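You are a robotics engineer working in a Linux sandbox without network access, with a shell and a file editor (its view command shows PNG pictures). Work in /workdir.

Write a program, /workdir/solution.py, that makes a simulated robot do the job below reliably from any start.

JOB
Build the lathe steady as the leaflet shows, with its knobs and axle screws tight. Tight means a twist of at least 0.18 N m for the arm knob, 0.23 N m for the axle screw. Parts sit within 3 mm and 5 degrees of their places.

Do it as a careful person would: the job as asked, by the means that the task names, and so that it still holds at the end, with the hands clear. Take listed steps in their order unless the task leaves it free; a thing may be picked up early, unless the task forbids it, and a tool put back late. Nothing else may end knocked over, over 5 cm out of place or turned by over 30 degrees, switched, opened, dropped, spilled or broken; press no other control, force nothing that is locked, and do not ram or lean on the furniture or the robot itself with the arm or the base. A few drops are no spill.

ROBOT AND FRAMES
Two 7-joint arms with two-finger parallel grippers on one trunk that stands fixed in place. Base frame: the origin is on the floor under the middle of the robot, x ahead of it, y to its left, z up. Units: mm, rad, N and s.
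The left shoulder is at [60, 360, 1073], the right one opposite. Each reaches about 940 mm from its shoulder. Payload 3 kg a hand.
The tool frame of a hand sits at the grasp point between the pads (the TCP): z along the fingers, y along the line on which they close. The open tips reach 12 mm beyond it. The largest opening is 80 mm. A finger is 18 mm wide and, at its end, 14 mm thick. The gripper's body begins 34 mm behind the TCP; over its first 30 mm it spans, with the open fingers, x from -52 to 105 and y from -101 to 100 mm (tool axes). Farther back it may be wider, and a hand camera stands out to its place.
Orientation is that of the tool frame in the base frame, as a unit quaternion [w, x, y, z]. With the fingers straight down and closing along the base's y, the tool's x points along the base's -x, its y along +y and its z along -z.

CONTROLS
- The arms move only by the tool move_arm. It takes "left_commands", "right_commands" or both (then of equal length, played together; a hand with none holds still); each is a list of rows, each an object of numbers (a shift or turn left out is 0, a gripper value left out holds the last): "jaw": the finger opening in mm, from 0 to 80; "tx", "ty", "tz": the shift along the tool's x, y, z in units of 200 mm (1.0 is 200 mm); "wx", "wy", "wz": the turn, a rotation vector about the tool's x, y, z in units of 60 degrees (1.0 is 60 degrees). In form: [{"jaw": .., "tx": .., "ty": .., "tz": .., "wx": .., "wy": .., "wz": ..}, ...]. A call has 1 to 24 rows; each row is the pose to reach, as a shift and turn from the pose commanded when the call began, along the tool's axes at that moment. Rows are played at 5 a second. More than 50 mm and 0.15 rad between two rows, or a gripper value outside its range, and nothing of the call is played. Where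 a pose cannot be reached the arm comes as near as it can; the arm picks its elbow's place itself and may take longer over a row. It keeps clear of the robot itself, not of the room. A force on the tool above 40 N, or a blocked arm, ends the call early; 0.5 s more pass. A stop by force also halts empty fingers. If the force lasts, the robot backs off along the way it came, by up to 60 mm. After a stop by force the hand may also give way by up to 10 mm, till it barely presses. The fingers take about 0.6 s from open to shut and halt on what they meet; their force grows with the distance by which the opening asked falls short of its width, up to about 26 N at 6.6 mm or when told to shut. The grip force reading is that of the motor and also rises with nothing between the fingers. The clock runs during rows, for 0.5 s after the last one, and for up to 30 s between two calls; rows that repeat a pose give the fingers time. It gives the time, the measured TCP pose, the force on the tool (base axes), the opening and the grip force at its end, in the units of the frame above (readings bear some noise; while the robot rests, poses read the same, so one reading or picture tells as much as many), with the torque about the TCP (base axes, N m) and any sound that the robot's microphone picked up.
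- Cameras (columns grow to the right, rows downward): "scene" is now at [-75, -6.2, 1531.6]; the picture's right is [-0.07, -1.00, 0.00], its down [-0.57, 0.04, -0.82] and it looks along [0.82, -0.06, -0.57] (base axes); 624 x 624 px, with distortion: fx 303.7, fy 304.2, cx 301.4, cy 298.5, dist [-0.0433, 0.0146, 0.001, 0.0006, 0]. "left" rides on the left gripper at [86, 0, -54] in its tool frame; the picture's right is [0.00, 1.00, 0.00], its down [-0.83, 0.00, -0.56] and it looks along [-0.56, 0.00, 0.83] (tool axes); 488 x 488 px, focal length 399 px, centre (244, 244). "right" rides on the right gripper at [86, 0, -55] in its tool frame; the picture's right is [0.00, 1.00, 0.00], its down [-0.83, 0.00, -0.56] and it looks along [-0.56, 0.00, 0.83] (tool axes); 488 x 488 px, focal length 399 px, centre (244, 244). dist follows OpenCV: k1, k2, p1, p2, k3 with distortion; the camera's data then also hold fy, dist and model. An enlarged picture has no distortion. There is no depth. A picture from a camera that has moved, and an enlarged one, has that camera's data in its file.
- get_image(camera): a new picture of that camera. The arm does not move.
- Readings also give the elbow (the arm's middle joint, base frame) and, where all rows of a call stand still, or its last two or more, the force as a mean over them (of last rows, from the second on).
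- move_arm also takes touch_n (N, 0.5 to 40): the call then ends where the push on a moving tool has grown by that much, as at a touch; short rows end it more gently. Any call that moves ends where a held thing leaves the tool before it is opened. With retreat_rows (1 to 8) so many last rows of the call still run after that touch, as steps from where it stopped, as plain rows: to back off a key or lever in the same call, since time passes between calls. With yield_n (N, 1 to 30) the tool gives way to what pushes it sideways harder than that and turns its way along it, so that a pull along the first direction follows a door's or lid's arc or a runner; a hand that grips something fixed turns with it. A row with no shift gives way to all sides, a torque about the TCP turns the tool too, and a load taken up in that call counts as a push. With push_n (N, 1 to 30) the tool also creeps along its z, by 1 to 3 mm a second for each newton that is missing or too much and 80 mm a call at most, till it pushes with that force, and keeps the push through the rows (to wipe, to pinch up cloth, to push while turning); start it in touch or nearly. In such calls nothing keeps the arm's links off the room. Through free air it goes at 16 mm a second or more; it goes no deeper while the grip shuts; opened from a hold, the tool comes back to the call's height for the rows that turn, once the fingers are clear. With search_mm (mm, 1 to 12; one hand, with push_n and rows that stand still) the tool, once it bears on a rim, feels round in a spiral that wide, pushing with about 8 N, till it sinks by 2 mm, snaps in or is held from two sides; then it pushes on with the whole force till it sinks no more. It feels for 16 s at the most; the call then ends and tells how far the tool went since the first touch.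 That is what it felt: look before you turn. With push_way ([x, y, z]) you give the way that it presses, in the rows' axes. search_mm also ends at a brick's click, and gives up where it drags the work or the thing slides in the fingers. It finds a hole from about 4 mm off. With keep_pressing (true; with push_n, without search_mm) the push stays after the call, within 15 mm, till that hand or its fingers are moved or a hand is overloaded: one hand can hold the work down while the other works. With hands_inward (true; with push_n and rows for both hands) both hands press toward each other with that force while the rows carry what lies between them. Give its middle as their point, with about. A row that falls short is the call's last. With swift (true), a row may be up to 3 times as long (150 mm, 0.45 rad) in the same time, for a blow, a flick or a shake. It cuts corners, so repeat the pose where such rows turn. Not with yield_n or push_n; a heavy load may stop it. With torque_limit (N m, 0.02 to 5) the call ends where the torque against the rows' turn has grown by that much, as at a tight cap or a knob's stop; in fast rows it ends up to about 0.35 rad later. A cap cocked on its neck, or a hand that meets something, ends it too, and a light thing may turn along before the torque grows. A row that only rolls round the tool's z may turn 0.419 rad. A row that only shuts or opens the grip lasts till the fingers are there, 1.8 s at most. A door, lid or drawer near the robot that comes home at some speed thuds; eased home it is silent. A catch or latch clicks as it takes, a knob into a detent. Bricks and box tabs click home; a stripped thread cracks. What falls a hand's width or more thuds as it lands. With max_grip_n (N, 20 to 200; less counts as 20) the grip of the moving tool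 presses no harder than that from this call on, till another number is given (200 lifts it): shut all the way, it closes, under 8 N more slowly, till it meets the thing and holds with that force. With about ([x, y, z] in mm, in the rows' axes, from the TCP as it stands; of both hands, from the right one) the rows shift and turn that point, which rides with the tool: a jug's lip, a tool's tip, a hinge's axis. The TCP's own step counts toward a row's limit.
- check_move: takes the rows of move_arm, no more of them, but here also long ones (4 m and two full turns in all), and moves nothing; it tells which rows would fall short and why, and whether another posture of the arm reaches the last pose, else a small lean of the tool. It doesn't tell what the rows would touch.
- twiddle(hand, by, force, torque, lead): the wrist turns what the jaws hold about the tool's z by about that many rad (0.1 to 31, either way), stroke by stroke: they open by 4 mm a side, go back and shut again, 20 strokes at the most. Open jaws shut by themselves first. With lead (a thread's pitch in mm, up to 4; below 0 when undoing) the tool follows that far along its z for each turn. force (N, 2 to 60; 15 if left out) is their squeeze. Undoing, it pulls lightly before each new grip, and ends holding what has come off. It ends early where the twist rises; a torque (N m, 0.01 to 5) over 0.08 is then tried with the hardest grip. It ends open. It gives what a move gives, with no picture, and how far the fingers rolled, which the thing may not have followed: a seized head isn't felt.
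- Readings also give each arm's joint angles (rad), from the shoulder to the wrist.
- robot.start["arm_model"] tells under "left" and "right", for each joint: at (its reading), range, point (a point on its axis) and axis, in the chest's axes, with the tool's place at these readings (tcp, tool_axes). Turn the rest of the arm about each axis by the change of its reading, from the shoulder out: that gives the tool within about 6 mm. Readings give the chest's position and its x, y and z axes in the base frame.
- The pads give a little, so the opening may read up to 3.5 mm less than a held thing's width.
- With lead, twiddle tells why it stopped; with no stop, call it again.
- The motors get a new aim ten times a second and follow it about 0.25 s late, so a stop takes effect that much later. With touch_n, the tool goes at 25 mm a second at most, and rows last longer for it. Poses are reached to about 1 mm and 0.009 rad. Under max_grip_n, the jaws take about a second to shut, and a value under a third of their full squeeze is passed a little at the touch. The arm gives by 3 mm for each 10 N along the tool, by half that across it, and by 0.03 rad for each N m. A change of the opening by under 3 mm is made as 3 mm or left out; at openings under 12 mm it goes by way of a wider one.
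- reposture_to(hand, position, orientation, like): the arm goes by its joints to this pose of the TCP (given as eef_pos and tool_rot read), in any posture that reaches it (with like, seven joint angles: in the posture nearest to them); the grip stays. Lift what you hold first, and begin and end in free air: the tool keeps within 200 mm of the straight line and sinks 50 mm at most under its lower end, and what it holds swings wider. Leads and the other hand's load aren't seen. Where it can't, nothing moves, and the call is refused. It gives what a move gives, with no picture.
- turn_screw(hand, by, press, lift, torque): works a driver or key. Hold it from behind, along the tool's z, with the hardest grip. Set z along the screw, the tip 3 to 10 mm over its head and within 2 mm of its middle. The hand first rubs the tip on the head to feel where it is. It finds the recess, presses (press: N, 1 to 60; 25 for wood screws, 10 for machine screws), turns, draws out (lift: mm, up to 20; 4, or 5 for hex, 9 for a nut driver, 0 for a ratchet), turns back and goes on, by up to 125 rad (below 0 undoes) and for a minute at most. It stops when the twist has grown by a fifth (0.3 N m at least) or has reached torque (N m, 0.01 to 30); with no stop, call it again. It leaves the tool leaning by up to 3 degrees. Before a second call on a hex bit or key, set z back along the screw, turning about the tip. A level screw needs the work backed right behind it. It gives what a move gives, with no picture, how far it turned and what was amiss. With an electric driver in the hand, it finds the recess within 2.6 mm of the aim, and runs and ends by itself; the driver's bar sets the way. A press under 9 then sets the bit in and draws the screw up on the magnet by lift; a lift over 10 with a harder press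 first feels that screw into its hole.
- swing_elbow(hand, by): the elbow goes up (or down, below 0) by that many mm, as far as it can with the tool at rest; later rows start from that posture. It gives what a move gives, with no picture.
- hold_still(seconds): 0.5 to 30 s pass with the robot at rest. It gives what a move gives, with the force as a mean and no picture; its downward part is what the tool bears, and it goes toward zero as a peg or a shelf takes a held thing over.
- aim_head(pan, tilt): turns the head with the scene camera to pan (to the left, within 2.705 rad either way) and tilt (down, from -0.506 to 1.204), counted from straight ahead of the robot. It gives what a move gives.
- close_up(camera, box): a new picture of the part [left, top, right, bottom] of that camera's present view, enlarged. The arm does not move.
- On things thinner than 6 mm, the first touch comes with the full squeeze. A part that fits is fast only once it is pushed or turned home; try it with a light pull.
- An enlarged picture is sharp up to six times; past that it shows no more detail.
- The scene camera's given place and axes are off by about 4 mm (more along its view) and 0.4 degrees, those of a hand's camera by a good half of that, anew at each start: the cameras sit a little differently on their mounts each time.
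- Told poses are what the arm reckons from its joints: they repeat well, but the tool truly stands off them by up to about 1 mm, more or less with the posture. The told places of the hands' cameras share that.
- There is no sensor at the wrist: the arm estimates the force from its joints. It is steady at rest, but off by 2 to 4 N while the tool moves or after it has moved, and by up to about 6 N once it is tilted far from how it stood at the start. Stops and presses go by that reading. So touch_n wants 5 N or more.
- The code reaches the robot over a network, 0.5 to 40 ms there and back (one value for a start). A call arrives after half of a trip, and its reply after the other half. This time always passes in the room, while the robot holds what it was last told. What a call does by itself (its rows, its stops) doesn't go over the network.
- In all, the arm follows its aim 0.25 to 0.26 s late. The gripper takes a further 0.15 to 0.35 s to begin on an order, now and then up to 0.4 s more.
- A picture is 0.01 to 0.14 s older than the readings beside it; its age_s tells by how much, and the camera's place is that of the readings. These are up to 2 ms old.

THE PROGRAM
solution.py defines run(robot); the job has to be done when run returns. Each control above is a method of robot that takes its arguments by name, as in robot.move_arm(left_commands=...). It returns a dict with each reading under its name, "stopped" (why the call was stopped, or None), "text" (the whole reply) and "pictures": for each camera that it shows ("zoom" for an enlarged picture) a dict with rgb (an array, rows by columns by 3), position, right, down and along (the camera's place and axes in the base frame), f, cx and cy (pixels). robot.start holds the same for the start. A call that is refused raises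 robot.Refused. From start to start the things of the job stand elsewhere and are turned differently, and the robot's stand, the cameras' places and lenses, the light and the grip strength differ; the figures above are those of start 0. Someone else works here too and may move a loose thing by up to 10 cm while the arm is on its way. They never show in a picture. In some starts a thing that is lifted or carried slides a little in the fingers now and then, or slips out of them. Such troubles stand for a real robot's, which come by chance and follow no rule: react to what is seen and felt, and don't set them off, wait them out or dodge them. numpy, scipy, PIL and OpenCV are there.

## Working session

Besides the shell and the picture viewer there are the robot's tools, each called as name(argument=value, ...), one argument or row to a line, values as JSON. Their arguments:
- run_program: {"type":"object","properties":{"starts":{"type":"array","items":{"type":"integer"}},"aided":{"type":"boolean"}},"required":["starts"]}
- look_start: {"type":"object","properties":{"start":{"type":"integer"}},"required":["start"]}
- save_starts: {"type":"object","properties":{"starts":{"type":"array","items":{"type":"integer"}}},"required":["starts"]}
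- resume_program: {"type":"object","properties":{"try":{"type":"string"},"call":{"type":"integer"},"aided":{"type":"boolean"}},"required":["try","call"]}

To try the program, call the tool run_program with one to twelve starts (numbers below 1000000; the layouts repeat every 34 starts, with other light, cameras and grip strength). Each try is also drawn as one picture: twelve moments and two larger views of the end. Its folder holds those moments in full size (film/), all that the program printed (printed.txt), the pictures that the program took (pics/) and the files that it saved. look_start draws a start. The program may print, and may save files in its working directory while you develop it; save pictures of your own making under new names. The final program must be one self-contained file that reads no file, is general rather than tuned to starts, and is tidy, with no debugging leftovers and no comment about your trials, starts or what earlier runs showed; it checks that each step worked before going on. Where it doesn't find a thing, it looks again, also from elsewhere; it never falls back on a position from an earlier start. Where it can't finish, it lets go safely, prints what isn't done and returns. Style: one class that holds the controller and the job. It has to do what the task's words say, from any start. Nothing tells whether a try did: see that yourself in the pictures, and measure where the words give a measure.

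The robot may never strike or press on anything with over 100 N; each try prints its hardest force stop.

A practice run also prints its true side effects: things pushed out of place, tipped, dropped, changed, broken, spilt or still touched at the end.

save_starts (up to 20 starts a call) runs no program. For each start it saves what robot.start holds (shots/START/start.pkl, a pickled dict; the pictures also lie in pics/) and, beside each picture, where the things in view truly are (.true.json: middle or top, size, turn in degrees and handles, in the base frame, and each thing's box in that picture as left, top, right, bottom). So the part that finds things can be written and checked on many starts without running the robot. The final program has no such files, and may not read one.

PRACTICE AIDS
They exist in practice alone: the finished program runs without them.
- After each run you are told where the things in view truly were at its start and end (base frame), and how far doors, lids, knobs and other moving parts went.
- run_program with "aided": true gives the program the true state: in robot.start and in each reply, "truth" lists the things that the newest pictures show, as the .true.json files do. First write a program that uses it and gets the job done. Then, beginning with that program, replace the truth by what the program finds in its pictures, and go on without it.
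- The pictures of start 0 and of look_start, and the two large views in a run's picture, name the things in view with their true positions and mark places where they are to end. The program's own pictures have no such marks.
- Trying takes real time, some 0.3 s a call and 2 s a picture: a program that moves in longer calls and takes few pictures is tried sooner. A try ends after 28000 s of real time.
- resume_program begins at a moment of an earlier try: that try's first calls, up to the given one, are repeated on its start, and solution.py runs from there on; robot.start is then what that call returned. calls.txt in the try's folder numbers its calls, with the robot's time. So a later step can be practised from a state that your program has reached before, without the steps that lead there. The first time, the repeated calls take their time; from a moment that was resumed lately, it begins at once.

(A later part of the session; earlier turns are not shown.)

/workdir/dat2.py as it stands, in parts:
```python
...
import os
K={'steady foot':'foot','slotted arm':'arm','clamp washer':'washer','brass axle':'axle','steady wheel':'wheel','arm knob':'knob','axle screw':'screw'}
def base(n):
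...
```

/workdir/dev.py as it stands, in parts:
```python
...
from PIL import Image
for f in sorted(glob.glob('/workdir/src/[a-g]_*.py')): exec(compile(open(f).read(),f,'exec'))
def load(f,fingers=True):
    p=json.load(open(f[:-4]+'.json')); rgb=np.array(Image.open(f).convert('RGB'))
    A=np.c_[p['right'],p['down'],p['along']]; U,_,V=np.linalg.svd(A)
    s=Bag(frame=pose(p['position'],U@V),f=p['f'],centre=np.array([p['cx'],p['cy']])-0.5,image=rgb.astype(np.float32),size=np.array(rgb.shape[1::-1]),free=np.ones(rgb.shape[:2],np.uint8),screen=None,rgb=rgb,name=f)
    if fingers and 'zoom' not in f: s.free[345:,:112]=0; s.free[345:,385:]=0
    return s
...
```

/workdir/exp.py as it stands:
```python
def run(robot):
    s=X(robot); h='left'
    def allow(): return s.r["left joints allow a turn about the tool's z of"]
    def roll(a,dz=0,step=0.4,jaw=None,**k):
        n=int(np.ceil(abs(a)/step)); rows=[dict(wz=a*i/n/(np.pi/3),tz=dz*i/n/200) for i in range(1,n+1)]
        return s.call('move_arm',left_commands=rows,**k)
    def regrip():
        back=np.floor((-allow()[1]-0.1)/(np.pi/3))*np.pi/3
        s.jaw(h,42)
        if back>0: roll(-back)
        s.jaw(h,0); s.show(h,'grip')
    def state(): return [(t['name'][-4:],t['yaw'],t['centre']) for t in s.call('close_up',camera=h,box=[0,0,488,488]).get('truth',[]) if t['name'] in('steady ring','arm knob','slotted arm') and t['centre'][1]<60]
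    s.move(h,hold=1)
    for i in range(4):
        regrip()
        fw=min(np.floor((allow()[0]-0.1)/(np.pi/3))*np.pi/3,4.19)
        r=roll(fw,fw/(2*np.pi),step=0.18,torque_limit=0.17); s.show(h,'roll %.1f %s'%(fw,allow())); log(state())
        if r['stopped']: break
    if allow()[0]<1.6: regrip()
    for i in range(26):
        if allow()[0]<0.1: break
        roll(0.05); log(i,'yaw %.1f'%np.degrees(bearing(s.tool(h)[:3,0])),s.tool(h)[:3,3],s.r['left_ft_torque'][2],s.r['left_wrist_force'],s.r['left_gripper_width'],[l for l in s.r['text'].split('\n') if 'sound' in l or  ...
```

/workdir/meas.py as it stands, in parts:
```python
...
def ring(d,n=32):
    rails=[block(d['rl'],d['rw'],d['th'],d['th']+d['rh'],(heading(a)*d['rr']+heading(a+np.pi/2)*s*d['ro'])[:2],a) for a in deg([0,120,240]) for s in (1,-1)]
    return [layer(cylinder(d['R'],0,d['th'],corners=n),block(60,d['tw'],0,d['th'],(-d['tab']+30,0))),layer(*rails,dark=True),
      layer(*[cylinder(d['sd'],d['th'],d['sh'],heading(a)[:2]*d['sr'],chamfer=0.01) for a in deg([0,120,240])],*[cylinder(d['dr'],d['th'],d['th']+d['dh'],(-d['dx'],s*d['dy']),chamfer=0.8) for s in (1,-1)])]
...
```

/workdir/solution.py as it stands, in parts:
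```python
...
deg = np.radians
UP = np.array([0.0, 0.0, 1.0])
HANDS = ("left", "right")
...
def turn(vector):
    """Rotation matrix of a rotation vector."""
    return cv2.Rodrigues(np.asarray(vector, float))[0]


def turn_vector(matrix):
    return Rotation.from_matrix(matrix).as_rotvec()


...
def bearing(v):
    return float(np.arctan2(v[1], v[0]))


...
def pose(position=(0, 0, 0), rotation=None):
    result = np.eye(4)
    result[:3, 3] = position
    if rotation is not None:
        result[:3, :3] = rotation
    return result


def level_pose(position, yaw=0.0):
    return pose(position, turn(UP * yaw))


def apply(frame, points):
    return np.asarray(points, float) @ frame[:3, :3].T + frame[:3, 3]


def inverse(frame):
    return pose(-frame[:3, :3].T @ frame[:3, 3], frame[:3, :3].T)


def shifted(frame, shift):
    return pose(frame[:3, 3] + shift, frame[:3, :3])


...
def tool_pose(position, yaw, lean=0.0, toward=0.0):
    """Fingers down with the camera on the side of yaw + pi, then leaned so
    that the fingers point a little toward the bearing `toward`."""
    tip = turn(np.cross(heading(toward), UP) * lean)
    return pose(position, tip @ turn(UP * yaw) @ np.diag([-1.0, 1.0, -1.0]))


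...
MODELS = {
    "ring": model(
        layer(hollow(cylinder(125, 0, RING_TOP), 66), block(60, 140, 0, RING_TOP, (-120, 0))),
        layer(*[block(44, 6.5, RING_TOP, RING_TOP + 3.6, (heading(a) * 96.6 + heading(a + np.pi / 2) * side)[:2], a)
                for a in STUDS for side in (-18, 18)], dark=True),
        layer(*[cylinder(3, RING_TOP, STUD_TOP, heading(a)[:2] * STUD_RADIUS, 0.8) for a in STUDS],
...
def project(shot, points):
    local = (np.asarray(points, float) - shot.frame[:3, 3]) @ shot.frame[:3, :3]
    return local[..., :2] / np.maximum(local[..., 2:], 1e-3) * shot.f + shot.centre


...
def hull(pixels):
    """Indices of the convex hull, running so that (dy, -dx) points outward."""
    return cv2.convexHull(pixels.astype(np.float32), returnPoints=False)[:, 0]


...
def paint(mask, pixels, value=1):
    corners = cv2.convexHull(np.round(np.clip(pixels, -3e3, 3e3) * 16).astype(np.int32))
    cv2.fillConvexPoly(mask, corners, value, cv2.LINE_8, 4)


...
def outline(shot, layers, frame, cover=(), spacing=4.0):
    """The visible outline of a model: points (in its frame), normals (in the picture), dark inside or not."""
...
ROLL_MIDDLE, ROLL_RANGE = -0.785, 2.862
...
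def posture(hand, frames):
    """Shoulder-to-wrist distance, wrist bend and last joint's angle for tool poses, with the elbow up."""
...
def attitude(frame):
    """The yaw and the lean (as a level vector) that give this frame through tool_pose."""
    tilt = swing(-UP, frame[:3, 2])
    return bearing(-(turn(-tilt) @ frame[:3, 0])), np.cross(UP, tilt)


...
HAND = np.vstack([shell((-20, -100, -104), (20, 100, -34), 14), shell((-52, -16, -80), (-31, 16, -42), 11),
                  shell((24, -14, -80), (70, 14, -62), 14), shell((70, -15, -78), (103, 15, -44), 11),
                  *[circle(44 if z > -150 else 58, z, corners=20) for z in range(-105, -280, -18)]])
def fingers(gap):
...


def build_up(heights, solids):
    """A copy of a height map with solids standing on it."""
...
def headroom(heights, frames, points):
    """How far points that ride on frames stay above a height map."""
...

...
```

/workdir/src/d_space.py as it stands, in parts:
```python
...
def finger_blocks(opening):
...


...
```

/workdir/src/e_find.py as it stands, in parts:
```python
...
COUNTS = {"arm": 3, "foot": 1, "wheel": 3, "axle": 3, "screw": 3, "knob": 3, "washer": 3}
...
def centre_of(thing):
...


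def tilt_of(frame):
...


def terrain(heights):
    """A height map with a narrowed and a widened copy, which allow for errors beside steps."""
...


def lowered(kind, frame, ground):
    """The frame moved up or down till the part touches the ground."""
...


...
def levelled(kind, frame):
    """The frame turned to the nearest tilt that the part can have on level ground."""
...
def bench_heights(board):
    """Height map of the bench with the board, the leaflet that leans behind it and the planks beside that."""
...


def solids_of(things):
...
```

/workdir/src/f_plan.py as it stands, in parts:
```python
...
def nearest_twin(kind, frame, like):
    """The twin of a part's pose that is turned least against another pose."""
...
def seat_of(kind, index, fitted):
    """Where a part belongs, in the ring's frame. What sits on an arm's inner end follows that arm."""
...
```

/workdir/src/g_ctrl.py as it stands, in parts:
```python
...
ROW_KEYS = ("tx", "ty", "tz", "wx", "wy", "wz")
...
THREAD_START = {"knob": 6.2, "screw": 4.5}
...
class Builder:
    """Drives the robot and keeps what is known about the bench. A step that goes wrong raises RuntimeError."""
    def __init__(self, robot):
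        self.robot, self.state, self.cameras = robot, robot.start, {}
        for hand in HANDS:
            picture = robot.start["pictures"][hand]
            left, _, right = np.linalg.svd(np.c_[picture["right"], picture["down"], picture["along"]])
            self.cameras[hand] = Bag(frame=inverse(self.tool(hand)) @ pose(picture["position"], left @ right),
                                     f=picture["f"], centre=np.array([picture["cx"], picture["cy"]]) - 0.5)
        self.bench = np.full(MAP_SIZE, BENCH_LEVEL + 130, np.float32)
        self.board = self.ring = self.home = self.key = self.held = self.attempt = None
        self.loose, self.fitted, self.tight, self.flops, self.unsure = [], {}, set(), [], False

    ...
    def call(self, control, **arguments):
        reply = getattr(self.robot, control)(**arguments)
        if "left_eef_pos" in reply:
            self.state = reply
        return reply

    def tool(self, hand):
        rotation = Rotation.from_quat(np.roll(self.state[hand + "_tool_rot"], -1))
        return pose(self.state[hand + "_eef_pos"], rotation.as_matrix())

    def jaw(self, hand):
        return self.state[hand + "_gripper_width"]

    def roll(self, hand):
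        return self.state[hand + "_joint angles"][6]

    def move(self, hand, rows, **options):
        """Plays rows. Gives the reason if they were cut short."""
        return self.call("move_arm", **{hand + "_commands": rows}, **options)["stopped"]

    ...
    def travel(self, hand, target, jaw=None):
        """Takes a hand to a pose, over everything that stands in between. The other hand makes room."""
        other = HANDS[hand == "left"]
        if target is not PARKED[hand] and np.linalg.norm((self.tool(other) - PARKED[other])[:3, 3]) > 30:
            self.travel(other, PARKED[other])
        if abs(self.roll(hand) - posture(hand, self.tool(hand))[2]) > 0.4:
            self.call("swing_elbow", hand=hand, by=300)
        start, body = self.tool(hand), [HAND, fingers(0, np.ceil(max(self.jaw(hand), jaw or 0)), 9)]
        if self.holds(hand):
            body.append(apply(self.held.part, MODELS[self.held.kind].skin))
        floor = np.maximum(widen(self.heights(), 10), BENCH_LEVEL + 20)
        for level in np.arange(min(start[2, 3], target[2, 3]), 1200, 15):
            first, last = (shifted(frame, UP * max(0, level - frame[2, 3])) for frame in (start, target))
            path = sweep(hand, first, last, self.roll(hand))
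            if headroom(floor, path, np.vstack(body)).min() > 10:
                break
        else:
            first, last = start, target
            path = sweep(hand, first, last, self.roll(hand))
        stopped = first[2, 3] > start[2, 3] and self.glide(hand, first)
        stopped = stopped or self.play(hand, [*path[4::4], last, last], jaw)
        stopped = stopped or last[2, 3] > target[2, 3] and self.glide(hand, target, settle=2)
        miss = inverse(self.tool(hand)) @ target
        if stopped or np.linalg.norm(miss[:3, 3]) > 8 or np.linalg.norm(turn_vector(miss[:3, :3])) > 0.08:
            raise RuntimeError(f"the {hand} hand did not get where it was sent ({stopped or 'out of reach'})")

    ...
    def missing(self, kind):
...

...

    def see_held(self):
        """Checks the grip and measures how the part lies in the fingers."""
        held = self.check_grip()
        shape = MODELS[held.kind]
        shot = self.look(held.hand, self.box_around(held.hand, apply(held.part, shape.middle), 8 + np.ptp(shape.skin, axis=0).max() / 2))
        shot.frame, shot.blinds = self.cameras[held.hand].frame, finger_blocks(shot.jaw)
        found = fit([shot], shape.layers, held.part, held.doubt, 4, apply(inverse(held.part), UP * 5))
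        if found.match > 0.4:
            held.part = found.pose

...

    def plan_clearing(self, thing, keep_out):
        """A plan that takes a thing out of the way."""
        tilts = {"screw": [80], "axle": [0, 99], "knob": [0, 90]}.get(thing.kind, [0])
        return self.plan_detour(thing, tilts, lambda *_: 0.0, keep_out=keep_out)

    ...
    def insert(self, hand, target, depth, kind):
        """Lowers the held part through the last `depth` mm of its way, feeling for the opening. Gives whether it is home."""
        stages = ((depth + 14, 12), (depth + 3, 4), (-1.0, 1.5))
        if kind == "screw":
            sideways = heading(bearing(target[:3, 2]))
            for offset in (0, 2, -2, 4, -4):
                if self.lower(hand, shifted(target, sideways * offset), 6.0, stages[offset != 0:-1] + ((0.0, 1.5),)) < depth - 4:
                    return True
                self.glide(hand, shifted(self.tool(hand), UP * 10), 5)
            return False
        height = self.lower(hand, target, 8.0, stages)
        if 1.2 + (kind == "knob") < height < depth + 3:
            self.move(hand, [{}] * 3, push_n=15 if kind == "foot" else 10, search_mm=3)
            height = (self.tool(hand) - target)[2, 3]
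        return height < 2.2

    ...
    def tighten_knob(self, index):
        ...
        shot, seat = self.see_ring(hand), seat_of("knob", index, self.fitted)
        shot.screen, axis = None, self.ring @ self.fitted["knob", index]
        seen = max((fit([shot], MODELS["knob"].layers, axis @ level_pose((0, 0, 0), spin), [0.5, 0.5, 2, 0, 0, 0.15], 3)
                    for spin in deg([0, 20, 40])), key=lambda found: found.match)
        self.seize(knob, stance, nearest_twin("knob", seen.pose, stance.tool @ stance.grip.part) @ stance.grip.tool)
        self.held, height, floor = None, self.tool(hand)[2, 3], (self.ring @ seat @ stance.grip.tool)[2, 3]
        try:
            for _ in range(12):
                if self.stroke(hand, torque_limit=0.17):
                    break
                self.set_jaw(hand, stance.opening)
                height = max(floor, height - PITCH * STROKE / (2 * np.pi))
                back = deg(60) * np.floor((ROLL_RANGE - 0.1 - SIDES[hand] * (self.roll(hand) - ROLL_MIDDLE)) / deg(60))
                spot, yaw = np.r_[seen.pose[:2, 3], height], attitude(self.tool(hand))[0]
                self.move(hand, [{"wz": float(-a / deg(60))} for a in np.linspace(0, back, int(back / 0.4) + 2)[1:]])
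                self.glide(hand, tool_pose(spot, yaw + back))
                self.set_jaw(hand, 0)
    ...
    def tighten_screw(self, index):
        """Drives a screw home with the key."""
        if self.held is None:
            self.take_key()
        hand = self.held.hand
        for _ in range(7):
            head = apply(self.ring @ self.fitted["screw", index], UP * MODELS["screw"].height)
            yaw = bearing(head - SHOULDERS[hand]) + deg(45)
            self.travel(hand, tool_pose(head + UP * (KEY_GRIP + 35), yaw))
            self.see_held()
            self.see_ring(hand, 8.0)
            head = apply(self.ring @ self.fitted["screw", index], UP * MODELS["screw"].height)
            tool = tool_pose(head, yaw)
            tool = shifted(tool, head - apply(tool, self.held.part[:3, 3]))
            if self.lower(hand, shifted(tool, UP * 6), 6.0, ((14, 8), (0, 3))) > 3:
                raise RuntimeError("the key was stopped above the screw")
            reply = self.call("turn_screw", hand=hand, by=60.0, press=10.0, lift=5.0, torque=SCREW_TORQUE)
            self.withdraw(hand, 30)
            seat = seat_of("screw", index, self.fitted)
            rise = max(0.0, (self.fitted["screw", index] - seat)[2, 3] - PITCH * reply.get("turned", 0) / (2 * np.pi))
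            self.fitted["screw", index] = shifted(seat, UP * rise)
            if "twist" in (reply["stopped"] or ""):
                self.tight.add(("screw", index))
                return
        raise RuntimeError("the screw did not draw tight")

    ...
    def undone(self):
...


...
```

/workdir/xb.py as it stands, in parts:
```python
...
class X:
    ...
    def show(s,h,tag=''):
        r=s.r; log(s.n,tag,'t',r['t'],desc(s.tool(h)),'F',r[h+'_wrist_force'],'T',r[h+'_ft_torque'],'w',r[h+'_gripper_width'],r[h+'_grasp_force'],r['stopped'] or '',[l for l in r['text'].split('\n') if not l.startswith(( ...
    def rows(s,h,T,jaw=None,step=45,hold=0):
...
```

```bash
        self.see_ring(hand)
        self.seize(Bag(kind="ring"), stance, self.ring @ stance.grip.tool)
        start, self.held = self.ring, None
        stopped = self.play(hand, [blend(start, goal, share) @ stance.grip.tool for share in np.linspace(0, 1, 16)[1:]], touch_n=25)
        self.ring = shifted(self.tool(hand) @ stance.grip.part, 0)
        self.ring = level_pose(np.r_[self.ring[:2, 3], start[2, 3]], bearing(self.ring[:3, 0]))
        self.set_jaw(hand, stance.opening)
        self.withdraw(hand)
        self.see_ring(hand, 8.0)
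        if stopped:
            raise RuntimeError("the ring met something")

    def regroup(self):
        """After a setback: frees the hands and looks again at the ring and at the place where it happened."""
        for hand in HANDS:
            if self.tool(hand)[2, 3] < BENCH_LEVEL + 150:
                self.withdraw(hand)
        if self.board is None:
            return
        if self.held and self.held.kind != "key":
            self.set_down(self.held.origin)
        if self.held:
            return
        near = self.attempt[1, 3] - self.home[1, 3] if self.attempt is not None else 0.0
        stations = self.tour([station for station in STATIONS if min(abs(station[1] - near), abs(station[1] + 30) + 130) < 240])
        found = fit(sum(stations, []), assembly(self.fitted), self.ring, [5, 5, 0, 0, 0, 0.05], 10, slack=SLACK)
        if found.match > 0.45:
            self.ring = found.pose
        else:
            self.seek_ring()
        self.take_stock(stations)
        self.place_ring()

    def persist(self, step, *arguments):
        """Carries out a step, and tries again after a setback."""
        for _ in range(6):
            try:
                if self.unsure:
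                    self.regroup()
                    self.unsure = False
                return step(*arguments)
            except (RuntimeError, self.robot.Refused) as setback:
                print("Setback:", setback)
                self.unsure = True
                self.flops += [] if self.attempt is None else [self.attempt]
        raise RuntimeError("too many setbacks")

    def build(self):
        self.persist(self.get_bearings)
        self.persist(self.place_ring)
        for kind in ORDER:
            for _ in range(COUNTS[kind]):
                self.persist(self.add, kind)
                if kind == "knob":
                    self.persist(self.tighten_knob, list(self.fitted)[-1][1])
        for index in range(len(STUDS)):
            self.persist(self.tighten_screw, index)
        self.persist(self.return_key)

    def wind_up(self):
        """Puts back what is still held and takes the hands away."""
        if self.held:
            self.persist(self.return_key if self.held.kind == "key" else self.regroup)
        for hand in HANDS:
            self.travel(hand, PARKED[hand], 80)

    def undone(self):
        wanted = [(kind, index) for kind in ORDER for index in range(COUNTS[kind])]
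        return ([f"{kind} {index + 1} is not mounted" for kind, index in wanted if (kind, index) not in self.fitted]
                + [f"{kind} {index + 1} is not tight" for kind, index in self.fitted
                   if kind in THREAD_START and (kind, index) not in self.tight]
                + [f"the {self.held.kind} is not put back" for _ in [self.held] if self.held])


def run(robot):
    builder = Builder(robot)
    for stage in (builder.build, builder.wind_up):
        try:
            stage()
        except (RuntimeError, robot.Refused) as trouble:
            print("Giving up:", trouble)
    print("Not done: " + "; ".join(builder.undone()) if builder.undone() else "The lathe steady is built.")
E
python3 - <<'E'
p='/workdir/src/f_plan.py'; s=open(p).read()
s=s.replace('''def make_grip(rotation, anchor, spot, width, cost, family, direct=False, rise=0.0):
    """A grip: `part` is the part's pose in the tool frame, with its point `anchor` at a spot (x, z) of the pads.

    With a direct grip the part can be mounted, and is let go `rise` above its seat.
    """
    part = pose(np.array([spot[0], 0, spot[1]]) - rotation @ anchor, rotation)
    return Bag(part=part, tool=inverse(part), width=width, cost=cost, family=family, direct=direct, rise=rise)
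''','''def make_grip(rotation, anchor, spot, width, cost=0.0, family=None, across=True):
    """A grip: `part` is the part's pose in the tool frame, with its point `anchor` at a spot (x, z) of the pads.

    With a direct grip the part can be mounted, and is let go `rise` above its seat. `doubt` is the play that
    the pads leave to the part.
    """
    part = pose(np.array([spot[0], 0, spot[1]]) - rotation @ anchor, rotation)
    return Bag(part=part, tool=inverse(part), width=width, cost=cost, family=family, across=across, direct=False, rise=0.0,
               doubt=[1.5, 0.1, 1.5, 0.01, 0.05, 0.01])
''')
s=s.replace('''                grip.cost += 0.1 * spot[1] * grip.direct
''','''                grip.cost += 0.1 * spot[1] * grip.direct
                if grip.direct:
                    grip.doubt = [1.5, 0.1, 1.5, 0.003, 0.02, 0.003] if kind in BARS else [0.3, 0.1, 2, 0.003, 0.01, 0.01]
''')
s=s.replace("8 + 0.2 * abs(spot[0]) + 0.2 * spot[1], (skew, 1))","8 + 0.2 * abs(spot[0]) + 0.2 * spot[1], (skew, 1), False)")
s=s.replace("heading(a) * 96, (0, 18), 58.0, 0.0, (a, side))","heading(a) * 96, (0, 18), 58.0)")
s=s.replace('''def twins(kind, frame):''','''def key_grip(frame):
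    """The grip on the key's handle, from above, with the camera toward the robot's left."""
    grip = make_grip(FINGERS_DOWN @ turn(UP * np.pi * (frame[1, 0] > 0)), UP * KEY_GRIP, (0, 0), 20.0)
    grip.doubt = [1.5, 0.3, 1.5, 0.01, 0.04, 0.01]
    return grip


def twins(kind, frame):''')
s=s.replace("def plan_setting_down(kind, picks, rests, room, sequel):","def plan_setting_down(kind, picks, rests, room, bias, sequel):")
s=s.replace("room, HOLDS[kind].drop)))","room, HOLDS[kind].drop, bias)))")
i=s.index("def ring_places")
s=s[:i]+'''def assembly(fitted):
    """The layers of the ring and of the parts on it, in the ring's frame, from the lowest up."""
    layers = [layer(*[placed(frame, solid) for solid in part.solids], dark=part.dark,
                    marks=[(apply(frame, points), frame[:3, :3] @ facing) for points, facing in part.marks])
              for (kind, _), frame in fitted.items() for part in MODELS[kind].layers]
    return sorted([*MODELS["ring"].layers, *layers], key=lambda part: max(solid.cloud[:, 2].max() for solid in part.solids))


def ring_cost(frame):
    """How hard the seats of a ring in this pose are to reach."""
    studs = apply(frame, [heading(a) * STUD_RADIUS for a in STUDS])
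    axle = np.hypot(*(frame[:3, 3] - SHOULDERS["right"])[:2]) + STUD_RADIUS - SLOT + HOLE
    left, right = (np.hypot(*(studs - SHOULDERS[hand])[:, :2].T) for hand in HANDS)
    left, right, axle = (6 * ramp(span, 765, 800) ** 2 + 99 * (span > 792) for span in (left, right, axle))
    return np.minimum(left, 3 + right).sum() + axle


def ring_places(ring, home, board):
    """Poses close to the ring's first one in which every seat is within reach of a hand: (cost, pose), best first."""
    found = []
    for x, y, yaw in product(range(-45, 46, 5), range(-45, 46, 5), range(-27, 28, 3)):
        frame = level_pose(home[:3, 3] + [x, y, 0], bearing(home[:3, 0]) + deg(yaw))
        studs = apply(inverse(board) @ frame, [heading(a) * STUD_RADIUS for a in STUDS])
        moved = max(np.linalg.norm(apply(frame, point) - apply(home, point)) for point in ((0, 0, 0), (-12.5, 0, 0)))
        if moved < 47.5 and studs[:, 0].min() > -148 and ring_cost(frame) < 99:
            away = np.linalg.norm(frame[:3, 3] - ring[:3, 3]) / 60 + abs(wrap(bearing(frame[:3, 0]) - bearing(ring[:3, 0])))
            found.append((ring_cost(frame) + away, frame))
    return sorted(found, key=lambda place: place[0])
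'''
s=s.replace("FINGERS_DOWN = np.diag([-1.0, 1.0, -1.0])\n","FINGERS_DOWN, KEY_GRIP = np.diag([-1.0, 1.0, -1.0]), 106.0\nRING_LANE = (cylinder(129, 0, 30), block(68, 148, 0, 30, (-120, 0)))\n")
open(p,'w').write(s)
p='/workdir/src/g_ctrl.py'; s=open(p).read()
s=s.replace("PITCH, KNOB_TORQUE, SCREW_TORQUE, STROKE, KEY_GRIP = 1.0, 0.3, 0.33, deg(300), 106.0","PITCH, KNOB_TORQUE, SCREW_TORQUE, STROKE = 1.0, 0.3, 0.33, deg(300)")
open(p,'w').write(s)
p='/workdir/src/e_find.py'; s=open(p).read()
s=s.replace('''def cloth_solids(view):''','''def fit_key(shots, board, frame):
    """The fit of the key, which can lean in its block, from about this pose."""
    screen = build_up(np.zeros(MAP_SIZE, np.float32), [placed(board, MODELS["board"].solids[-1])])
    shots = [Bag(**{**vars(shot), "screen": screen}) for shot in shots]
    for reach in (6, 2):
        found = fit(shots, MODELS["key"].layers, frame, [0.4, 0.4, 0.5, 0.04, 0.04, 0.2], reach, UP * 22, SLACK * (len(shots) > 1))
        frame = found.pose
    return found


def cloth_solids(view):''')
open(p,'w').write(s)
E
tail -c 200 src/e_find.py; head -c 200 src/f_plan.py; grep -n "screw" all_truth.txt | head -30
```

```text
 np.float32), [placed(board, solid) for solid in solids + leaflet + planks])


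def solids_of(things):
    return [placed(thing.pose, solid) for thing in things for solid in MODELS[thing.kind].solids]
# ---------------------------------------------------------------- ways to hold a part

# width: between the pads; span: the stretch of the part's height that the pads may bear on, of which they need 3:   axle screw [790.0, -481.0, 746.0] yaw 155.0 tilt 80 [730.0, 762.0] 
20:   axle screw [798.0, -371.0, 755.0] yaw -63.0 tilt 79 [740.0, 770.0] 
37:   axle screw [640.0, -384.0, 755.0] yaw -70.0 tilt 79 [740.0, 770.0] 
54:   axle screw [613.0, -504.0, 746.0] yaw -142.0 tilt 79 [731.0, 761.0] 
71:   axle screw [767.0, -568.0, 746.0] yaw -75.0 tilt 79 [731.0, 761.0] 
88:   axle screw [837.0, -270.0, 755.0] yaw 15.0 tilt 79 [740.0, 770.0] 
105:   axle screw [584.0, -381.0, 746.0] yaw 178.0 tilt 80 [731.0, 761.0] 
122:   axle screw [817.0, -466.0, 746.0] yaw -62.0 tilt 79 [731.0, 761.0] 
139:   axle screw [683.0, -450.0, 751.0] yaw -53.0 tilt 101 [737.0, 766.0] 
156:   axle screw [688.0, -439.0, 755.0] yaw -19.0 tilt 79 [740.0, 770.0] 
173:   axle screw [634.0, -466.0, 750.0] yaw -115.0 tilt 94 [739.0, 761.0] 
190:   axle screw [665.0, -435.0, 755.0] yaw -60.0 tilt 79 [740.0, 770.0] 
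207:   axle screw [723.0, -436.0, 755.0] yaw 28.0 tilt 79 [740.0, 770.0] 
224:   axle screw [592.0, -388.0, 750.0] yaw -157.0 tilt 96 [737.0, 763.0] 
241:   axle screw [618.0, -377.0, 755.0] yaw 109.0 tilt 79 [740.0, 770.0] 
258:   axle screw [663.0, -433.0, 755.0] yaw -167.0 tilt 79 [740.0, 770.0] 
275:   axle screw [855.0, -459.0, 750.0] yaw -107.0 tilt 96 [739.0, 762.0] 
293:   axle screw [816.0, -455.0, 755.0] yaw -125.0 tilt 79 [740.0, 770.0] 
309:   axle screw [620.0, -283.0, 755.0] yaw 178.0 tilt 79 [740.0, 770.0] 
326:   axle screw [718.0, -300.0, 755.0] yaw 15.0 tilt 79 [740.0, 770.0] 
```

```bash
cd /workdir
cat > devtail.py <<'E'


# ======== development logging (not part of the final program)
import sys, time, traceback, pickle
LOG = open('log.txt', 'w')
np.set_printoptions(precision=2, suppress=True, linewidth=220)
DEV = Bag(depth=0, calls=0, b=None, truth={}, pics=0, t0=time.time())
def log(*a):
    t = DEV.b.state['t'] if DEV.b else 0
    print('%4d %6.1f %s' % (DEV.calls, t, ' ' * DEV.depth) + ' '.join(str(x) for x in a), file=LOG, flush=True)
def desc(F):
    return '%s tilt%.1f>%d yaw%.1f' % (F[:3, 3].round(1), np.degrees(tilt_of(F)), np.degrees(bearing(F[:3, 2])), np.degrees(bearing(F[:3, 0])))
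def tdesc(F):
    yaw, lean = attitude(F)
    return '%s yaw%d lean%d>%d' % (F[:3, 3].round(1), np.degrees(yaw), np.degrees(np.linalg.norm(lean)), np.degrees(bearing(lean)))
def short(x):
    if isinstance(x, np.ndarray) and x.shape == (4, 4): return tdesc(x) if x[2, 2] < -0.2 else desc(x)
    if isinstance(x, Bag):
        if hasattr(x, 'pick'): return 'PLAN idx %s cost %.1f | %s | pick %s | put %s' % (getattr(x, 'index', '?'), x.cost, short(getattr(x, 'thing', '')), short(x.pick), short(x.put))
        if hasattr(x, 'grip') and hasattr(x, 'tool'): return '%s %s g%s%s open%d' % (x.hand, tdesc(x.tool), x.grip.family, x.grip.tool[:3, 3].round(1), x.opening)
        if hasattr(x, 'pose'): return '%s %s m%.2f' % (getattr(x, 'kind', ''), desc(x.pose), getattr(x, 'merit', 0))
        return ''
    if isinstance(x, float): return '%.2f' % x
    if isinstance(x, (list, tuple)): return ''
    return str(x) if isinstance(x, (str, int, bool, np.floating, np.bool_)) else ''
def traced(name, args=True, result=True):
    inner = getattr(Builder, name)
    def outer(self, *a, **k):
        DEV.b = self
        if args: log('>' + name, *[short(x) for x in a[:args if args is not True else None]])
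        DEV.depth += 1; t = time.process_time()
        try: r = inner(self, *a, **k)
        except Exception as e:
            if not getattr(e, 'told', 0): log('!!', name, repr(e)); e.told = 1
            raise
        finally: DEV.depth -= 1
        if result and r is not None: log('<' + name, short(r), '(%.0fs)' % (time.process_time() - t) if time.process_time() - t > 3 else '')
        return r
    setattr(Builder, name, outer)
for n in 'get_bearings place_ring slide_ring add regroup tighten_knob tighten_screw take_key return_key wind_up seek_ring calibrate'.split(): traced(n)
for n in 'pick set_down mount'.split(): traced(n, 1 if n == 'mount' else 0)
traced('confirm', 0); traced('plan', 0); traced('plan_clearing', 0); traced('insert', 0)
_call = Builder.call
def call(self, control, **k):
    DEV.b = self
    try: r = _call(self, control, **k)
    except self.robot.Refused as e: log('REFUSED', control, e); raise
    DEV.calls += 1
    if r.get('truth'):
        DEV.truth = r['truth']
    hand = k.get('hand') or ('left' if 'left_commands' in k else 'right')
    if r['stopped'] or control in ('twiddle', 'turn_screw', 'swing_elbow') or 'search_mm' in k or 'push_n' in k:
        extra = [l for l in r['text'].split('\n') if not l.startswith(('stopped', 'stops so', 't:', 'left_', 'right_', 'chest', 'head')) and 'joints allow' not in l and 'truth' not in l]
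        log('*', control, {a: b for a, b in k.items() if 'commands' not in a and a != 'hand'}, tdesc(self.tool(hand)), 'F', r.get(hand + '_wrist_force'), 'Tz', r.get(hand + '_ft_torque', [0] * 3)[2], 'w', self.jaw(hand), str(r['stopped'])[:110], extra or '')
    return r
Builder.call = call
_lower = Builder.lower
def lower(self, hand, target, *a, **k):
    r = _lower(self, hand, target, *a, **k); e = inverse(target) @ self.tool(hand)
    log('lower', hand, 'off', (self.tool(hand) - target)[:3, 3], 'rot %.1f' % np.degrees(np.linalg.norm(turn_vector(e[:3, :3]))), 'F', self.state[hand + '_wrist_force'], 'str %d' % posture(hand, target)[0]); return r
Builder.lower = lower
_jaw = Builder.set_jaw
def set_jaw(self, hand, opening):
    _jaw(self, hand, opening)
    if opening == 0: log('shut', self.jaw(hand))
Builder.set_jaw = set_jaw
NAMES = {'steady foot': 'foot', 'slotted arm': 'arm', 'clamp washer': 'washer', 'brass axle': 'axle', 'steady wheel': 'wheel', 'arm knob': 'knob', 'axle screw': 'screw', 'steady ring': 'ring'}
def overlay(shots, layers, F, tag, focus=None):
    s = shots[0]; im = np.ascontiguousarray(s.image.astype(np.uint8))
    for u in project(s, apply(F, outline(s, layers, F, 4, focus)[0])): im[int(u[1] + .5), int(u[0] + .5)] = (255, 0, 255)
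    cv2.imwrite('f%04d_%s.jpg' % (DEV.calls, tag), im[..., ::-1], [cv2.IMWRITE_JPEG_QUALITY, 92])
_fit = fit
def fit(shots, layers, frame, *a, **k):
    r = _fit(shots, layers, frame, *a, **k); who = sys._getframe(1).f_code.co_name
    if who in ('see_ring', 'see_held', 'mount', 'confirm', 'regroup', 'get_bearings', 'return_key', 'fit_key') or who == '<genexpr>' and sys._getframe(2).f_code.co_name == 'tighten_knob':
        log('fit', who, 'd', (r.pose - frame)[:3, 3], 'r', np.degrees(turn_vector(r.pose[:3, :3] @ frame[:3, :3].T)).round(1), 'match %.2f/%d' % (r.match, r.seen))
        if len(shots) == 1 and who not in ('mount', '<genexpr>'): overlay(shots, layers, r.pose, who)
    return r
_examine = examine
def examine(kind, shots, frame, ground, reach):
    r = _examine(kind, shots, frame, ground, reach)
    if sys._getframe(1).f_code.co_name == 'pick':
        log('seen', short(r), 'd', centre_of(r) - apply(frame, MODELS[kind].middle)); overlay(shots, MODELS[kind].layers, r.pose, 'pick')
    return r
_stock = Builder.take_stock
def take_stock(self, stations):
    r = _stock(self, stations); log('stock: ring', desc(self.ring), 'key', desc(self.key.pose), 'missing', {k: self.missing(k) for k in COUNTS if self.missing(k)})
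    for k in COUNTS: log('   ', k, *['%s t%d m%.2f;' % (centre_of(t).round().astype(int), np.degrees(tilt_of(t.pose)), t.merit) for t in self.loose if t.kind == k])
    return r
Builder.take_stock = take_stock
_persist = Builder.persist
def persist(self, step, *a):
    r = _persist(self, step, *a)
    state = {k: v for k, v in vars(self).items() if k not in ('robot', 'state', 'bench')}
    state['bench'] = self.bench.astype(np.float16) if not hasattr(DEV, 'saved') or DEV.saved is not self.bench else None; DEV.saved = self.bench
    pickle.dump(state, open('state%04d.pkl' % DEV.calls, 'wb'))
    return r
Builder.persist = persist
_run = run
def run(robot):
    try: _run(robot)
    except Exception: log(traceback.format_exc()); raise
    finally:
        log('END undone', DEV.b.undone(), 'real %.0f' % (time.time() - DEV.t0), 'cpu %.0f' % time.process_time())
E
cat > mk.sh <<'E'
cat src/[a-g]_*.py devtail.py $1 > solution.py
E
cat > mock.py <<'E'
"""offline mock: python3 mock.py N [tail]"""
import sys,os,glob,pickle
N=sys.argv[1]; os.makedirs(f'/tmp/mock{N}',exist_ok=True); os.chdir(f'/tmp/mock{N}'); os.system('rm -f *.jpg *.pkl')
for f in sorted(glob.glob('/workdir/src/[a-g]_*.py'))+['/workdir/devtail.py']+sys.argv[2:]: exec(compile(open(f).read(),f,'exec'))
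M0=pose([86,0,-54.5],np.array([[0,1,0],[-.8274,0,-.5616],[-.5616,0,.8274]]).T)
COL=dict(board=[(108,116,116),(228,205,180),(228,205,180)],ring=[(238,222,205),(135,98,85),(190,190,190)],arm=[(232,165,135)],foot=[(228,200,140)],washer=[(240,240,240)],knob=[(190,160,80),(45,45,50)],axle=[(200,170,70)],wheel=[(235,130,65)],screw=[(15,15,15)],key=[(30,30,30),(60,110,200)])
class Robot:
    class Refused(Exception): pass
    def __init__(s,S):
        s.board=S.board; s.ring=S.ring; s.key=S.key; s.things=[*S.things,S.key]; s.t=0; s.rng=np.random.default_rng(0)
        s.T={'left':tool_pose([585,112,1073],0),'right':tool_pose([526,-287,994],0)}; s.jaw={h:80. for h in HANDS}; s.held={h:None for h in HANDS}; s.on={}
        s.bench=bench_heights(s.board); s.start=s.reply(); s.start['pictures']={h:s.render(h) for h in HANDS}
    def reply(s,stopped=None,**k):
        r=dict(t=s.t,stopped=stopped,text='',**k)
        for h in HANDS:
            r[h+'_eef_pos']=s.T[h][:3,3].round(1).tolist(); r[h+'_tool_rot']=np.roll(Rotation.from_matrix(s.T[h][:3,:3]).as_quat(),1).round(4).tolist()
            r[h+'_gripper_width']=s.jaw[h]; r[h+'_joint angles']=[0]*6+[float(posture(h,s.T[h])[2])]; r[h+'_wrist_force']=[0,0,0]
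        return r
    def render(s,h,box=None):
        box=box or [0,0,488,488]; k=488/(box[2]-box[0]); assert 0<=box[0]<box[2]<=488 and 0<=box[1]<box[3]<=488,box
        c=Bag(frame=s.T[h]@M0,f=399*k*2,centre=(244-np.array(box[:2]))*k*2-.5); im=np.full((976,976,3),(226,216,214),np.uint8); items=[]
        for t in [Bag(kind='board',pose=s.board),s.ring,*s.things]:
            for part,col in zip(MODELS[t.kind].layers,COL[t.kind]):
                for so in part.solids:
                    P=apply(t.pose,so.cloud); items.append((P[:,2].max()-(14 if t.kind=='ring' and so.half[0]<5 else 0),P,col))
                    if t.kind=='ring' and so.half[0]<5: Q=P.copy(); Q[:,2]=np.maximum(Q[:,2],Q[:,2].max()-6); items.append((P[:,2].max(),Q,col))
                top=max(i[0] for i in items[-len(part.solids):])
                for P,n in part.marks:
                    P=apply(t.pose,P)
                    if (c.frame[:3,3]-P[0])@(t.pose[:3,:3]@n)>0: items.append((top+.01,P,COL['board'][0] if t.kind=='ring' else (40,35,30)))
        for b in finger_blocks(s.jaw[h]-1): items.append((1e4,apply(s.T[h],b.cloud),(128,128,128)))
        for _,P,col in sorted(items,key=lambda i:i[0]):
            if ((P-c.frame[:3,3])@c.frame[:3,2]).min()<5:
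                if P[:,2].max()>s.board[2,3]+1: continue
                G=np.stack(np.meshgrid(np.linspace(0,1,41),np.linspace(0,1,41)),-1).reshape(-1,2); P=P[0]+G[:,:1]*(P[1]-P[0])+G[:,1:]*(P[3]-P[0]); P=P[((P-c.frame[:3,3])@c.frame[:3,2])>30]
                if not len(P): continue
            u=project(c,P)
            if np.abs(u).max()>2900:
                H=u[hull(u)].astype(np.float32); a,u=cv2.intersectConvexConvex(H,np.float32([[-50,-50],[1030,-50],[1030,1030],[-50,1030]]))
                if u is None: continue
                u=u[:,0]
            paint(im,u,col)
        im=cv2.resize(im,(488,488),interpolation=cv2.INTER_AREA); im=np.clip(im+s.rng.normal(0,1.5,im.shape),0,255).astype(np.uint8); F=c.frame
        return dict(rgb=im,position=F[:3,3],right=F[:3,0],down=F[:3,1],along=F[:3,2],f=399*k,cx=(244-box[0])*k,cy=(244-box[1])*k)
    def get_image(s,camera): return s.reply(pictures={camera:s.render(camera)})
    def close_up(s,camera,box): return s.reply(pictures={'zoom':s.render(camera,box)})
    def swing_elbow(s,hand,by): return s.reply()
    def twiddle(s,hand,**k): s.t+=15; s.drop(hand); s.jaw[hand]=35.; return s.reply('the twist at the wrist rose to the torque asked for')
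    def turn_screw(s,hand,**k):
        tip=s.key.pose[:3,3]; t=min([t for t in s.things if t.kind=='screw'],key=lambda t:np.linalg.norm(apply(t.pose,UP*42)-tip)); log('MOCK tip',tip-apply(t.pose,UP*42))
        d=min(2.,t.pose[2,3]-s.ring.pose[2,3]-18.5); t.pose=shifted(t.pose,-UP*d); s.on[id(t)]=(t,inverse(s.ring.pose)@t.pose); s.t+=55
        return s.reply('the twist has grown' if d<2 else None,turned=d*6.28)
    def seats(s,kind): return [s.ring.pose@seat_of(kind,i,{}) for i in range(COUNTS[kind])]
    def drop(s,h):
        if not s.held[h]: return
        t=s.held[h][0]; s.held[h]=None
        if t.kind in('ring','key'): log('MOCK drop',t.kind,desc(t.pose)); return
        for F in s.seats(t.kind):
            e=(t.pose-F)[:3,3]
            if np.hypot(*e[:2])<3 and e[2]<HOLDS[t.kind].entry:
                if t.kind!='knob': log('MOCK seat',t.kind,e,'tilt %.1f'%np.degrees(tilt_of(t.pose)))
                t.pose=shifted(nearest_twin(t.kind,F,t.pose) if t.kind!='knob' else level_pose(F[:3,3],bearing(t.pose[:3,0])),UP*(max(0,e[2]) if t.kind=='knob' else THREAD_START.get(t.kind,0))); s.on[id(t)]=(t,inverse(s.ring.pose)@t.pose); return
        F=t.pose; t.pose=lowered(t.kind,levelled(t.kind,F),terrain(s.bench)); log('MOCK rest',t.kind,'fall %.1f'%(F-t.pose)[2,3],'tilt %.1f'%np.degrees(tilt_of(F)))
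    def move_arm(s,left_commands=None,right_commands=None,**k):
        h,rows=('left',left_commands) if left_commands else ('right',right_commands); assert 0<len(rows)<=24
        import json; json.dumps([rows,k]); A=last=s.T[h]; frames=[]
        for r in rows:
            F=A@pose([200*r.get(a,0) for a in ROW_KEYS[:3]],turn([deg(60)*r.get(a,0) for a in ROW_KEYS[3:]])); D=inverse(last)@F; w=turn_vector(D[:3,:3])
            if np.linalg.norm(D[:3,3])>50 or np.linalg.norm(w)>(.419 if np.hypot(*w[:2])<1e-6 else .15) or not 0<=r.get('jaw',0)<=80: raise s.Refused('row too long %s %s'%(D[:3,3],w))
            frames.append(F); last=F
        busy=[x[0] for x in s.held.values() if x]; H=build_up(s.bench,solids_of([t for t in [s.ring,*s.things] if not any(t is b for b in busy)])); hit=0; stop=None
        for r,F in zip(rows,frames):
            s.t+=.2; st,bend,q=posture(h,F)
            if st>716 or abs(q-posture(h,s.T[h])[2])>3 or abs(q-ROLL_MIDDLE)>ROLL_RANGE: log('MOCK UNREACHABLE',tdesc(F),st,q)
            s.T[h]=F
            if s.held[h]:
                t,G=s.held[h]; t.pose=F@G
                if t.kind=='ring':
                    for u,Q in s.on.values(): u.pose=t.pose@Q
                if t.kind=='knob' and 'torque_limit' in k and t.pose[2,3]<s.ring.pose[2,3]+39.05: stop='the torque grew'; break
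            if r.get('jaw',1)>0 and 'jaw' in r: s.drop(h); s.jaw[h]=r['jaw']
            elif 'jaw' in r and not s.held[h]:
                s.jaw[h]=0.
                for t in [*s.things,s.ring]:
                    P=apply(inverse(F)@t.pose,MODELS[t.kind].skin); P=P[(np.abs(P[:,0])<9)&(P[:,2]<12)&(P[:,2]>-6)&(np.abs(P[:,1])<40)]
                    if len(P):
                        G=inverse(F)@t.pose
                        if t.kind!='ring': G[1,3]-=(P[:,1].max()+P[:,1].min())/2
                        s.held[h]=(t,G); s.jaw[h]=(58 if t.kind=='ring' else round(np.ptp(P[:,1]),1))-1; s.on.pop(id(t),0); break
                continue
            m=headroom(H,F,np.vstack([HAND,fingers(s.jaw[h]+2,s.jaw[h]+2)]))
            if m<-.3 and not s.held[h] and r.get('jaw',0): continue
            hit=min(hit,m)
        if hit<-.3: log('MOCK COLLISION %.1f'%hit,tdesc(s.T[h]))
        s.t+=.5; return s.reply(stop)
run(Robot(pickle.load(open(f'/workdir/pics/scene{N}.pkl','rb'))))
E
export OMP_NUM_THREADS=1; (timeout 500 python3 mock.py 12 2>&1 | tail -20) ; cut -c1-260 /tmp/mock12/log.txt | head -90
```

```text
Setback: no washer can be taken as it lies
Setback: the ring is not where it was
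Setback: the axle is not in the fingers
Setback: the axle is not in the fingers
Setback: the axle is not in the fingers
Setback: the axle is not in the fingers
Setback: the axle is not in the fingers
Setback: the axle is not in the fingers
Giving up: too many setbacks
Not done: axle 1 is not mounted; axle 2 is not mounted; axle 3 is not mounted; wheel 1 is not mounted; wheel 2 is not mounted; wheel 3 is not mounted; screw 1 is not mounted; screw 2 is not mounted; screw 3 is not mounted
   0    0.0 >get_bearings
   0    0.0  >seek_ring
   4    9.7  >calibrate right
  10   25.1  >calibrate left
  34   58.7  MOCK UNREACHABLE [ 621.5 -565.8 1126.4] yaw173 lean32>0 460.4965648532773 -3.7200283679543347
  34   58.7  MOCK UNREACHABLE [ 625.8 -571.  1129.5] yaw-179 lean34>0 464.296849211325 -3.858747582583214
  34   58.7  MOCK UNREACHABLE [ 625.8 -571.  1129.5] yaw-179 lean34>0 464.29684921158594 -3.8587475825804827
  34   58.7  MOCK UNREACHABLE [ 625.8 -571.  1129.5] yaw-179 lean34>0 464.29684921158594 -3.8587475825804827
  39   60.6  MOCK UNREACHABLE [ 625.9 -532.  1129.5] yaw-179 lean34>0 449.4972392438536 -3.7562324163137903
  49   64.4  fit get_bearings d [8.45 0.87 0.  ] r [-0.  -0.   0.2] match 0.90/2650
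  49   64.4  fit fit_key d [-0.75 -0.61  0.7 ] r [ 0.1 -0.1  0.1] match 0.97/364
  49   64.4  fit fit_key d [-0.55 -0.27  0.62] r [-0.  0. -0.] match 0.97/364
  49   64.4  stock: ring [754.8 -63.3 733.4] tilt0.0>0 yaw-90.3 key [ 871.7 -341.   736.7] tilt0.1>-146 yaw90.0 missing {}
  49   64.4      arm [839 388 735] t6 m0.92; [702 276 739] t0 m0.91; [642 276 739] t0 m0.91;
  49   64.4      foot [822 275 749] t0 m0.91;
  49   64.4      wheel [ 633 -280  742] t0 m0.99; [ 714 -272  742] t0 m0.99; [ 785 -300  742] t0 m0.99;
  49   64.4      axle [ 676 -493  739] t0 m0.99; [ 838 -309  748] t0 m0.99; [ 669 -369  748] t0 m0.99;
  49   64.4      screw [ 798 -462  731] t80 m1.00; [ 808 -427  740] t79 m1.00; [ 731 -436  740] t79 m1.00;
  49   64.4      knob [759 207 744] t0 m0.99; [763 267 744] t0 m0.99; [907 283 744] t0 m0.99;
  49   64.4      washer [796 157 738] t0 m1.00; [887 123 738] t0 m1.00; [608  92 738] t0 m0.95;
  49   64.4 >place_ring
  49   64.4  >slide_ring [719.8 -43.3 733.4] tilt0.0>0 yaw-63.3
  53   75.1   fit see_ring d [-0.09 -0.09 -0.12] r [ 0. -0. -0.] match 0.95/490
  54   76.2   MOCK COLLISION -1.2 [661.9 -87.8 759.3] yaw-75 lean0>-123
  55   77.7   MOCK COLLISION -9.2 [661.8 -87.8 751.3] yaw-75 lean0>-123
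  56   79.4   lower left off [-0.07 -0.02 -0.01] rot 0.0 F [0, 0, 0] str 672
  56   79.4   MOCK COLLISION -27.2 [661.8 -87.8 751.3] yaw-75 lean0>-123
  57   80.3   shut 57
  57   80.3   MOCK COLLISION -9.2 [ 648.2 -107.2  751.5] yaw-48 lean0>-123
  58   83.8   MOCK drop ring [720.  -43.3 748.7] tilt0.0>-19 yaw-63.3
  59   84.7   MOCK COLLISION -5.1 [ 648.2 -107.2  806.5] yaw-48 lean0>-123
  61   86.8   fit see_ring d [ 0.14 -0.04  0.02] r [-0.  0. -0.] match 0.95/485
  61   86.8 >add foot
  61   86.8  <plan PLAN idx 0 cost 3.5 | foot [822.1 274.6 734.3] tilt1.0>33 yaw89.6 m0.91 | pick left [822.4 274.8 755.3] yaw-90 lean0>-146 g(0, 0)[ 0.  0. 21.] open44 | put left [659.8  76.4 772.3] yaw26 lean0>-111 g(0, 0)[ 0.  0. 21.] open44 
  63   89.7   seen foot [822.8 275.3 734.1] tilt0.8>-75 yaw89.7 m0.00 d [ 0.61  0.32 -0.16]
  66   93.2   MOCK COLLISION -6.1 [813.  274.9 754.4] yaw-90 lean0>-85
  67   94.9   lower left off [ 0.03  0.01 -0.03] rot 0.0 F [0, 0, 0] str 678
  67   94.9   MOCK COLLISION -36.1 [813.  274.9 754.4] yaw-90 lean0>-85
  68   95.8   shut 27.0
  68   95.8   MOCK COLLISION -2.1 [813.  274.9 809.4] yaw-90 lean0>-85
  69   97.9  <pick True 
  69   97.9  >mount 0
  71  102.0   fit see_held d [ 0.21 -0.    0.21] r [-0.  0. -0.] match 0.80/225
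  72  102.0   fit see_ring d [0.06 0.24 0.  ] r [ 0. -0.  0.] match 0.74/310
  72  102.0   fit mount d [0. 0. 0.] r [0. 0. 0.] match 0.00/0
  74  104.0    MOCK COLLISION -7.1 [660.   76.6 771.6] yaw26 lean0>-21
  75  107.3    lower left off [ 0.01 -0.05 -0.94] rot 0.0 F [0, 0, 0] str 583
  75  107.3   <insert True 
  75  107.3   MOCK seat foot [-0.05  0.05 -0.99] tilt 0.0
  76  108.2   MOCK COLLISION -3.1 [660.   76.6 826.6] yaw26 lean0>-21
  78  110.3    fit see_ring d [ 0.08 -0.08  0.04] r [ 0.  0. -0.] match 0.88/593
  78  110.3    fit confirm d [ 0.   -0.02  0.07] r [ 0. -0. -0.] match 0.98/350
  78  110.3 >add arm
  78  110.3  <plan PLAN idx 1 cost 6.0 | arm [702.5 275.8 733.4] tilt0.0>-7 yaw-90.2 m0.91 | pick left [702.5 275.8 750.1] yaw-90 lean0>172 g(0, 0)[ 0.   0.  16.7] open44 | put left [767.9  29.5 768.1] yaw56 lean0>121 g(0, 0)[ 0.   0.  16.7] open44 
  80  114.4   seen arm [703.9 275.8 733.5] tilt0.6>-170 yaw-89.6 m0.00 d [ 1.38 -0.02  0.06]
  82  116.4   MOCK COLLISION -2.4 [693.6 275.7 758.1] yaw-90 lean0>102
  83  117.9   MOCK COLLISION -10.4 [693.6 275.7 750.1] yaw-90 lean0>102
  84  119.6   lower left off [ 0.    0.01 -0.03] rot 0.0 F [0, 0, 0] str 563
  84  119.6   MOCK COLLISION -22.4 [693.6 275.7 750.1] yaw-90 lean0>102
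  85  120.5   shut 27.0
  85  120.5   MOCK COLLISION -6.4 [693.6 275.7 805.1] yaw-90 lean0>102
  86  122.6  <pick True 
  86  122.6  >mount 1
  88  127.5   fit see_held d [ 0.02 -0.01  0.24] r [ 0.   0.1 -0. ] match 0.71/244
  89  127.5   fit see_ring d [ 0.05  0.03 -0.03] r [-0. -0. -0.] match 0.99/167
  89  127.5   fit mount d [0. 0. 0.] r [0. 0. 0.] match 0.00/0
  91  129.5    MOCK COLLISION -15.0 [768.   29.5 767.2] yaw56 lean0>63
  92  134.4    lower left off [ 0.03 -0.03 -1.09] rot 0.0 F [0, 0, 0] str 700
  92  134.4   <insert True 
  92  134.4   MOCK seat arm [ 0.16  0.   -1.01] tilt 0.1
  93  135.3   MOCK COLLISION -7.4 [768.   29.5 822.2] yaw56 lean0>63
  95  137.4    fit see_ring d [-0.12 -0.06  0.04] r [ 0. -0. -0.] match 0.99/588
  95  137.4    fit confirm d [-0.04 -0.03  0.05] r [-0.  0.  0.] match 0.97/334
  95  137.4 >add arm
  95  137.4  <plan PLAN idx 2 cost 5.4 | arm [838.7 387.8 728.9] tilt6.1>92 yaw26.8 m0.92 | pick left [824.3 382.4 746.2] yaw26 lean6>-87 g(0, 0)[-16.    0.   16.7] open44 | put left [649.2 -39.1 768.1] yaw176 lean0>-142 g(0, 0)[-16.    0.   16.7] open44 
  97  139.9   seen arm [833.3 387.2 728.9] tilt8.1>99 yaw26.8 m0.56 d [-5.48 -0.49 -0.07]
  99  141.9   MOCK COLLISION -2.8 [815.9 380.8 753.8] yaw26 lean7>-77
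 100  143.4   MOCK COLLISION -10.7 [815.9 380.9 745.9] yaw26 lean7>-77
 101  145.1   lower left off [-0.    0.04  0.08] rot 0.0 F [0, 0, 0] str 675
 101  145.1   MOCK COLLISION -26.3 [815.9 380.9 745.9] yaw26 lean7>-77
 102  146.0   shut 27.2
 102  146.0   MOCK COLLISION -6.5 [815.9 380.9 800.9] yaw26 lean7>-77
 103  148.1  <pick True 
 103  148.1  >mount 2
 106  155.5   fit see_held d [ 0.04 -0.08  1.42] r [-0.1  0.2 -0.1] match 0.69/180
 107  155.5   fit see_ring d [-0.22  0.02 -0.01] r [-0.  -0.   0.1] match 0.93/272
 107  155.5   fit mount d [-0.02  0.05  0.  ] r [-0.  0. -0.] match 0.99/24
 109  157.5    MOCK COLLISION -13.8 [649.  -39.3 768.4] yaw176 lean0>149
 110  162.4    lower left off [ 0.02  0.04 -1.05] rot 0.0 F [0, 0, 0] str 631
 110  162.4   <insert True 
```

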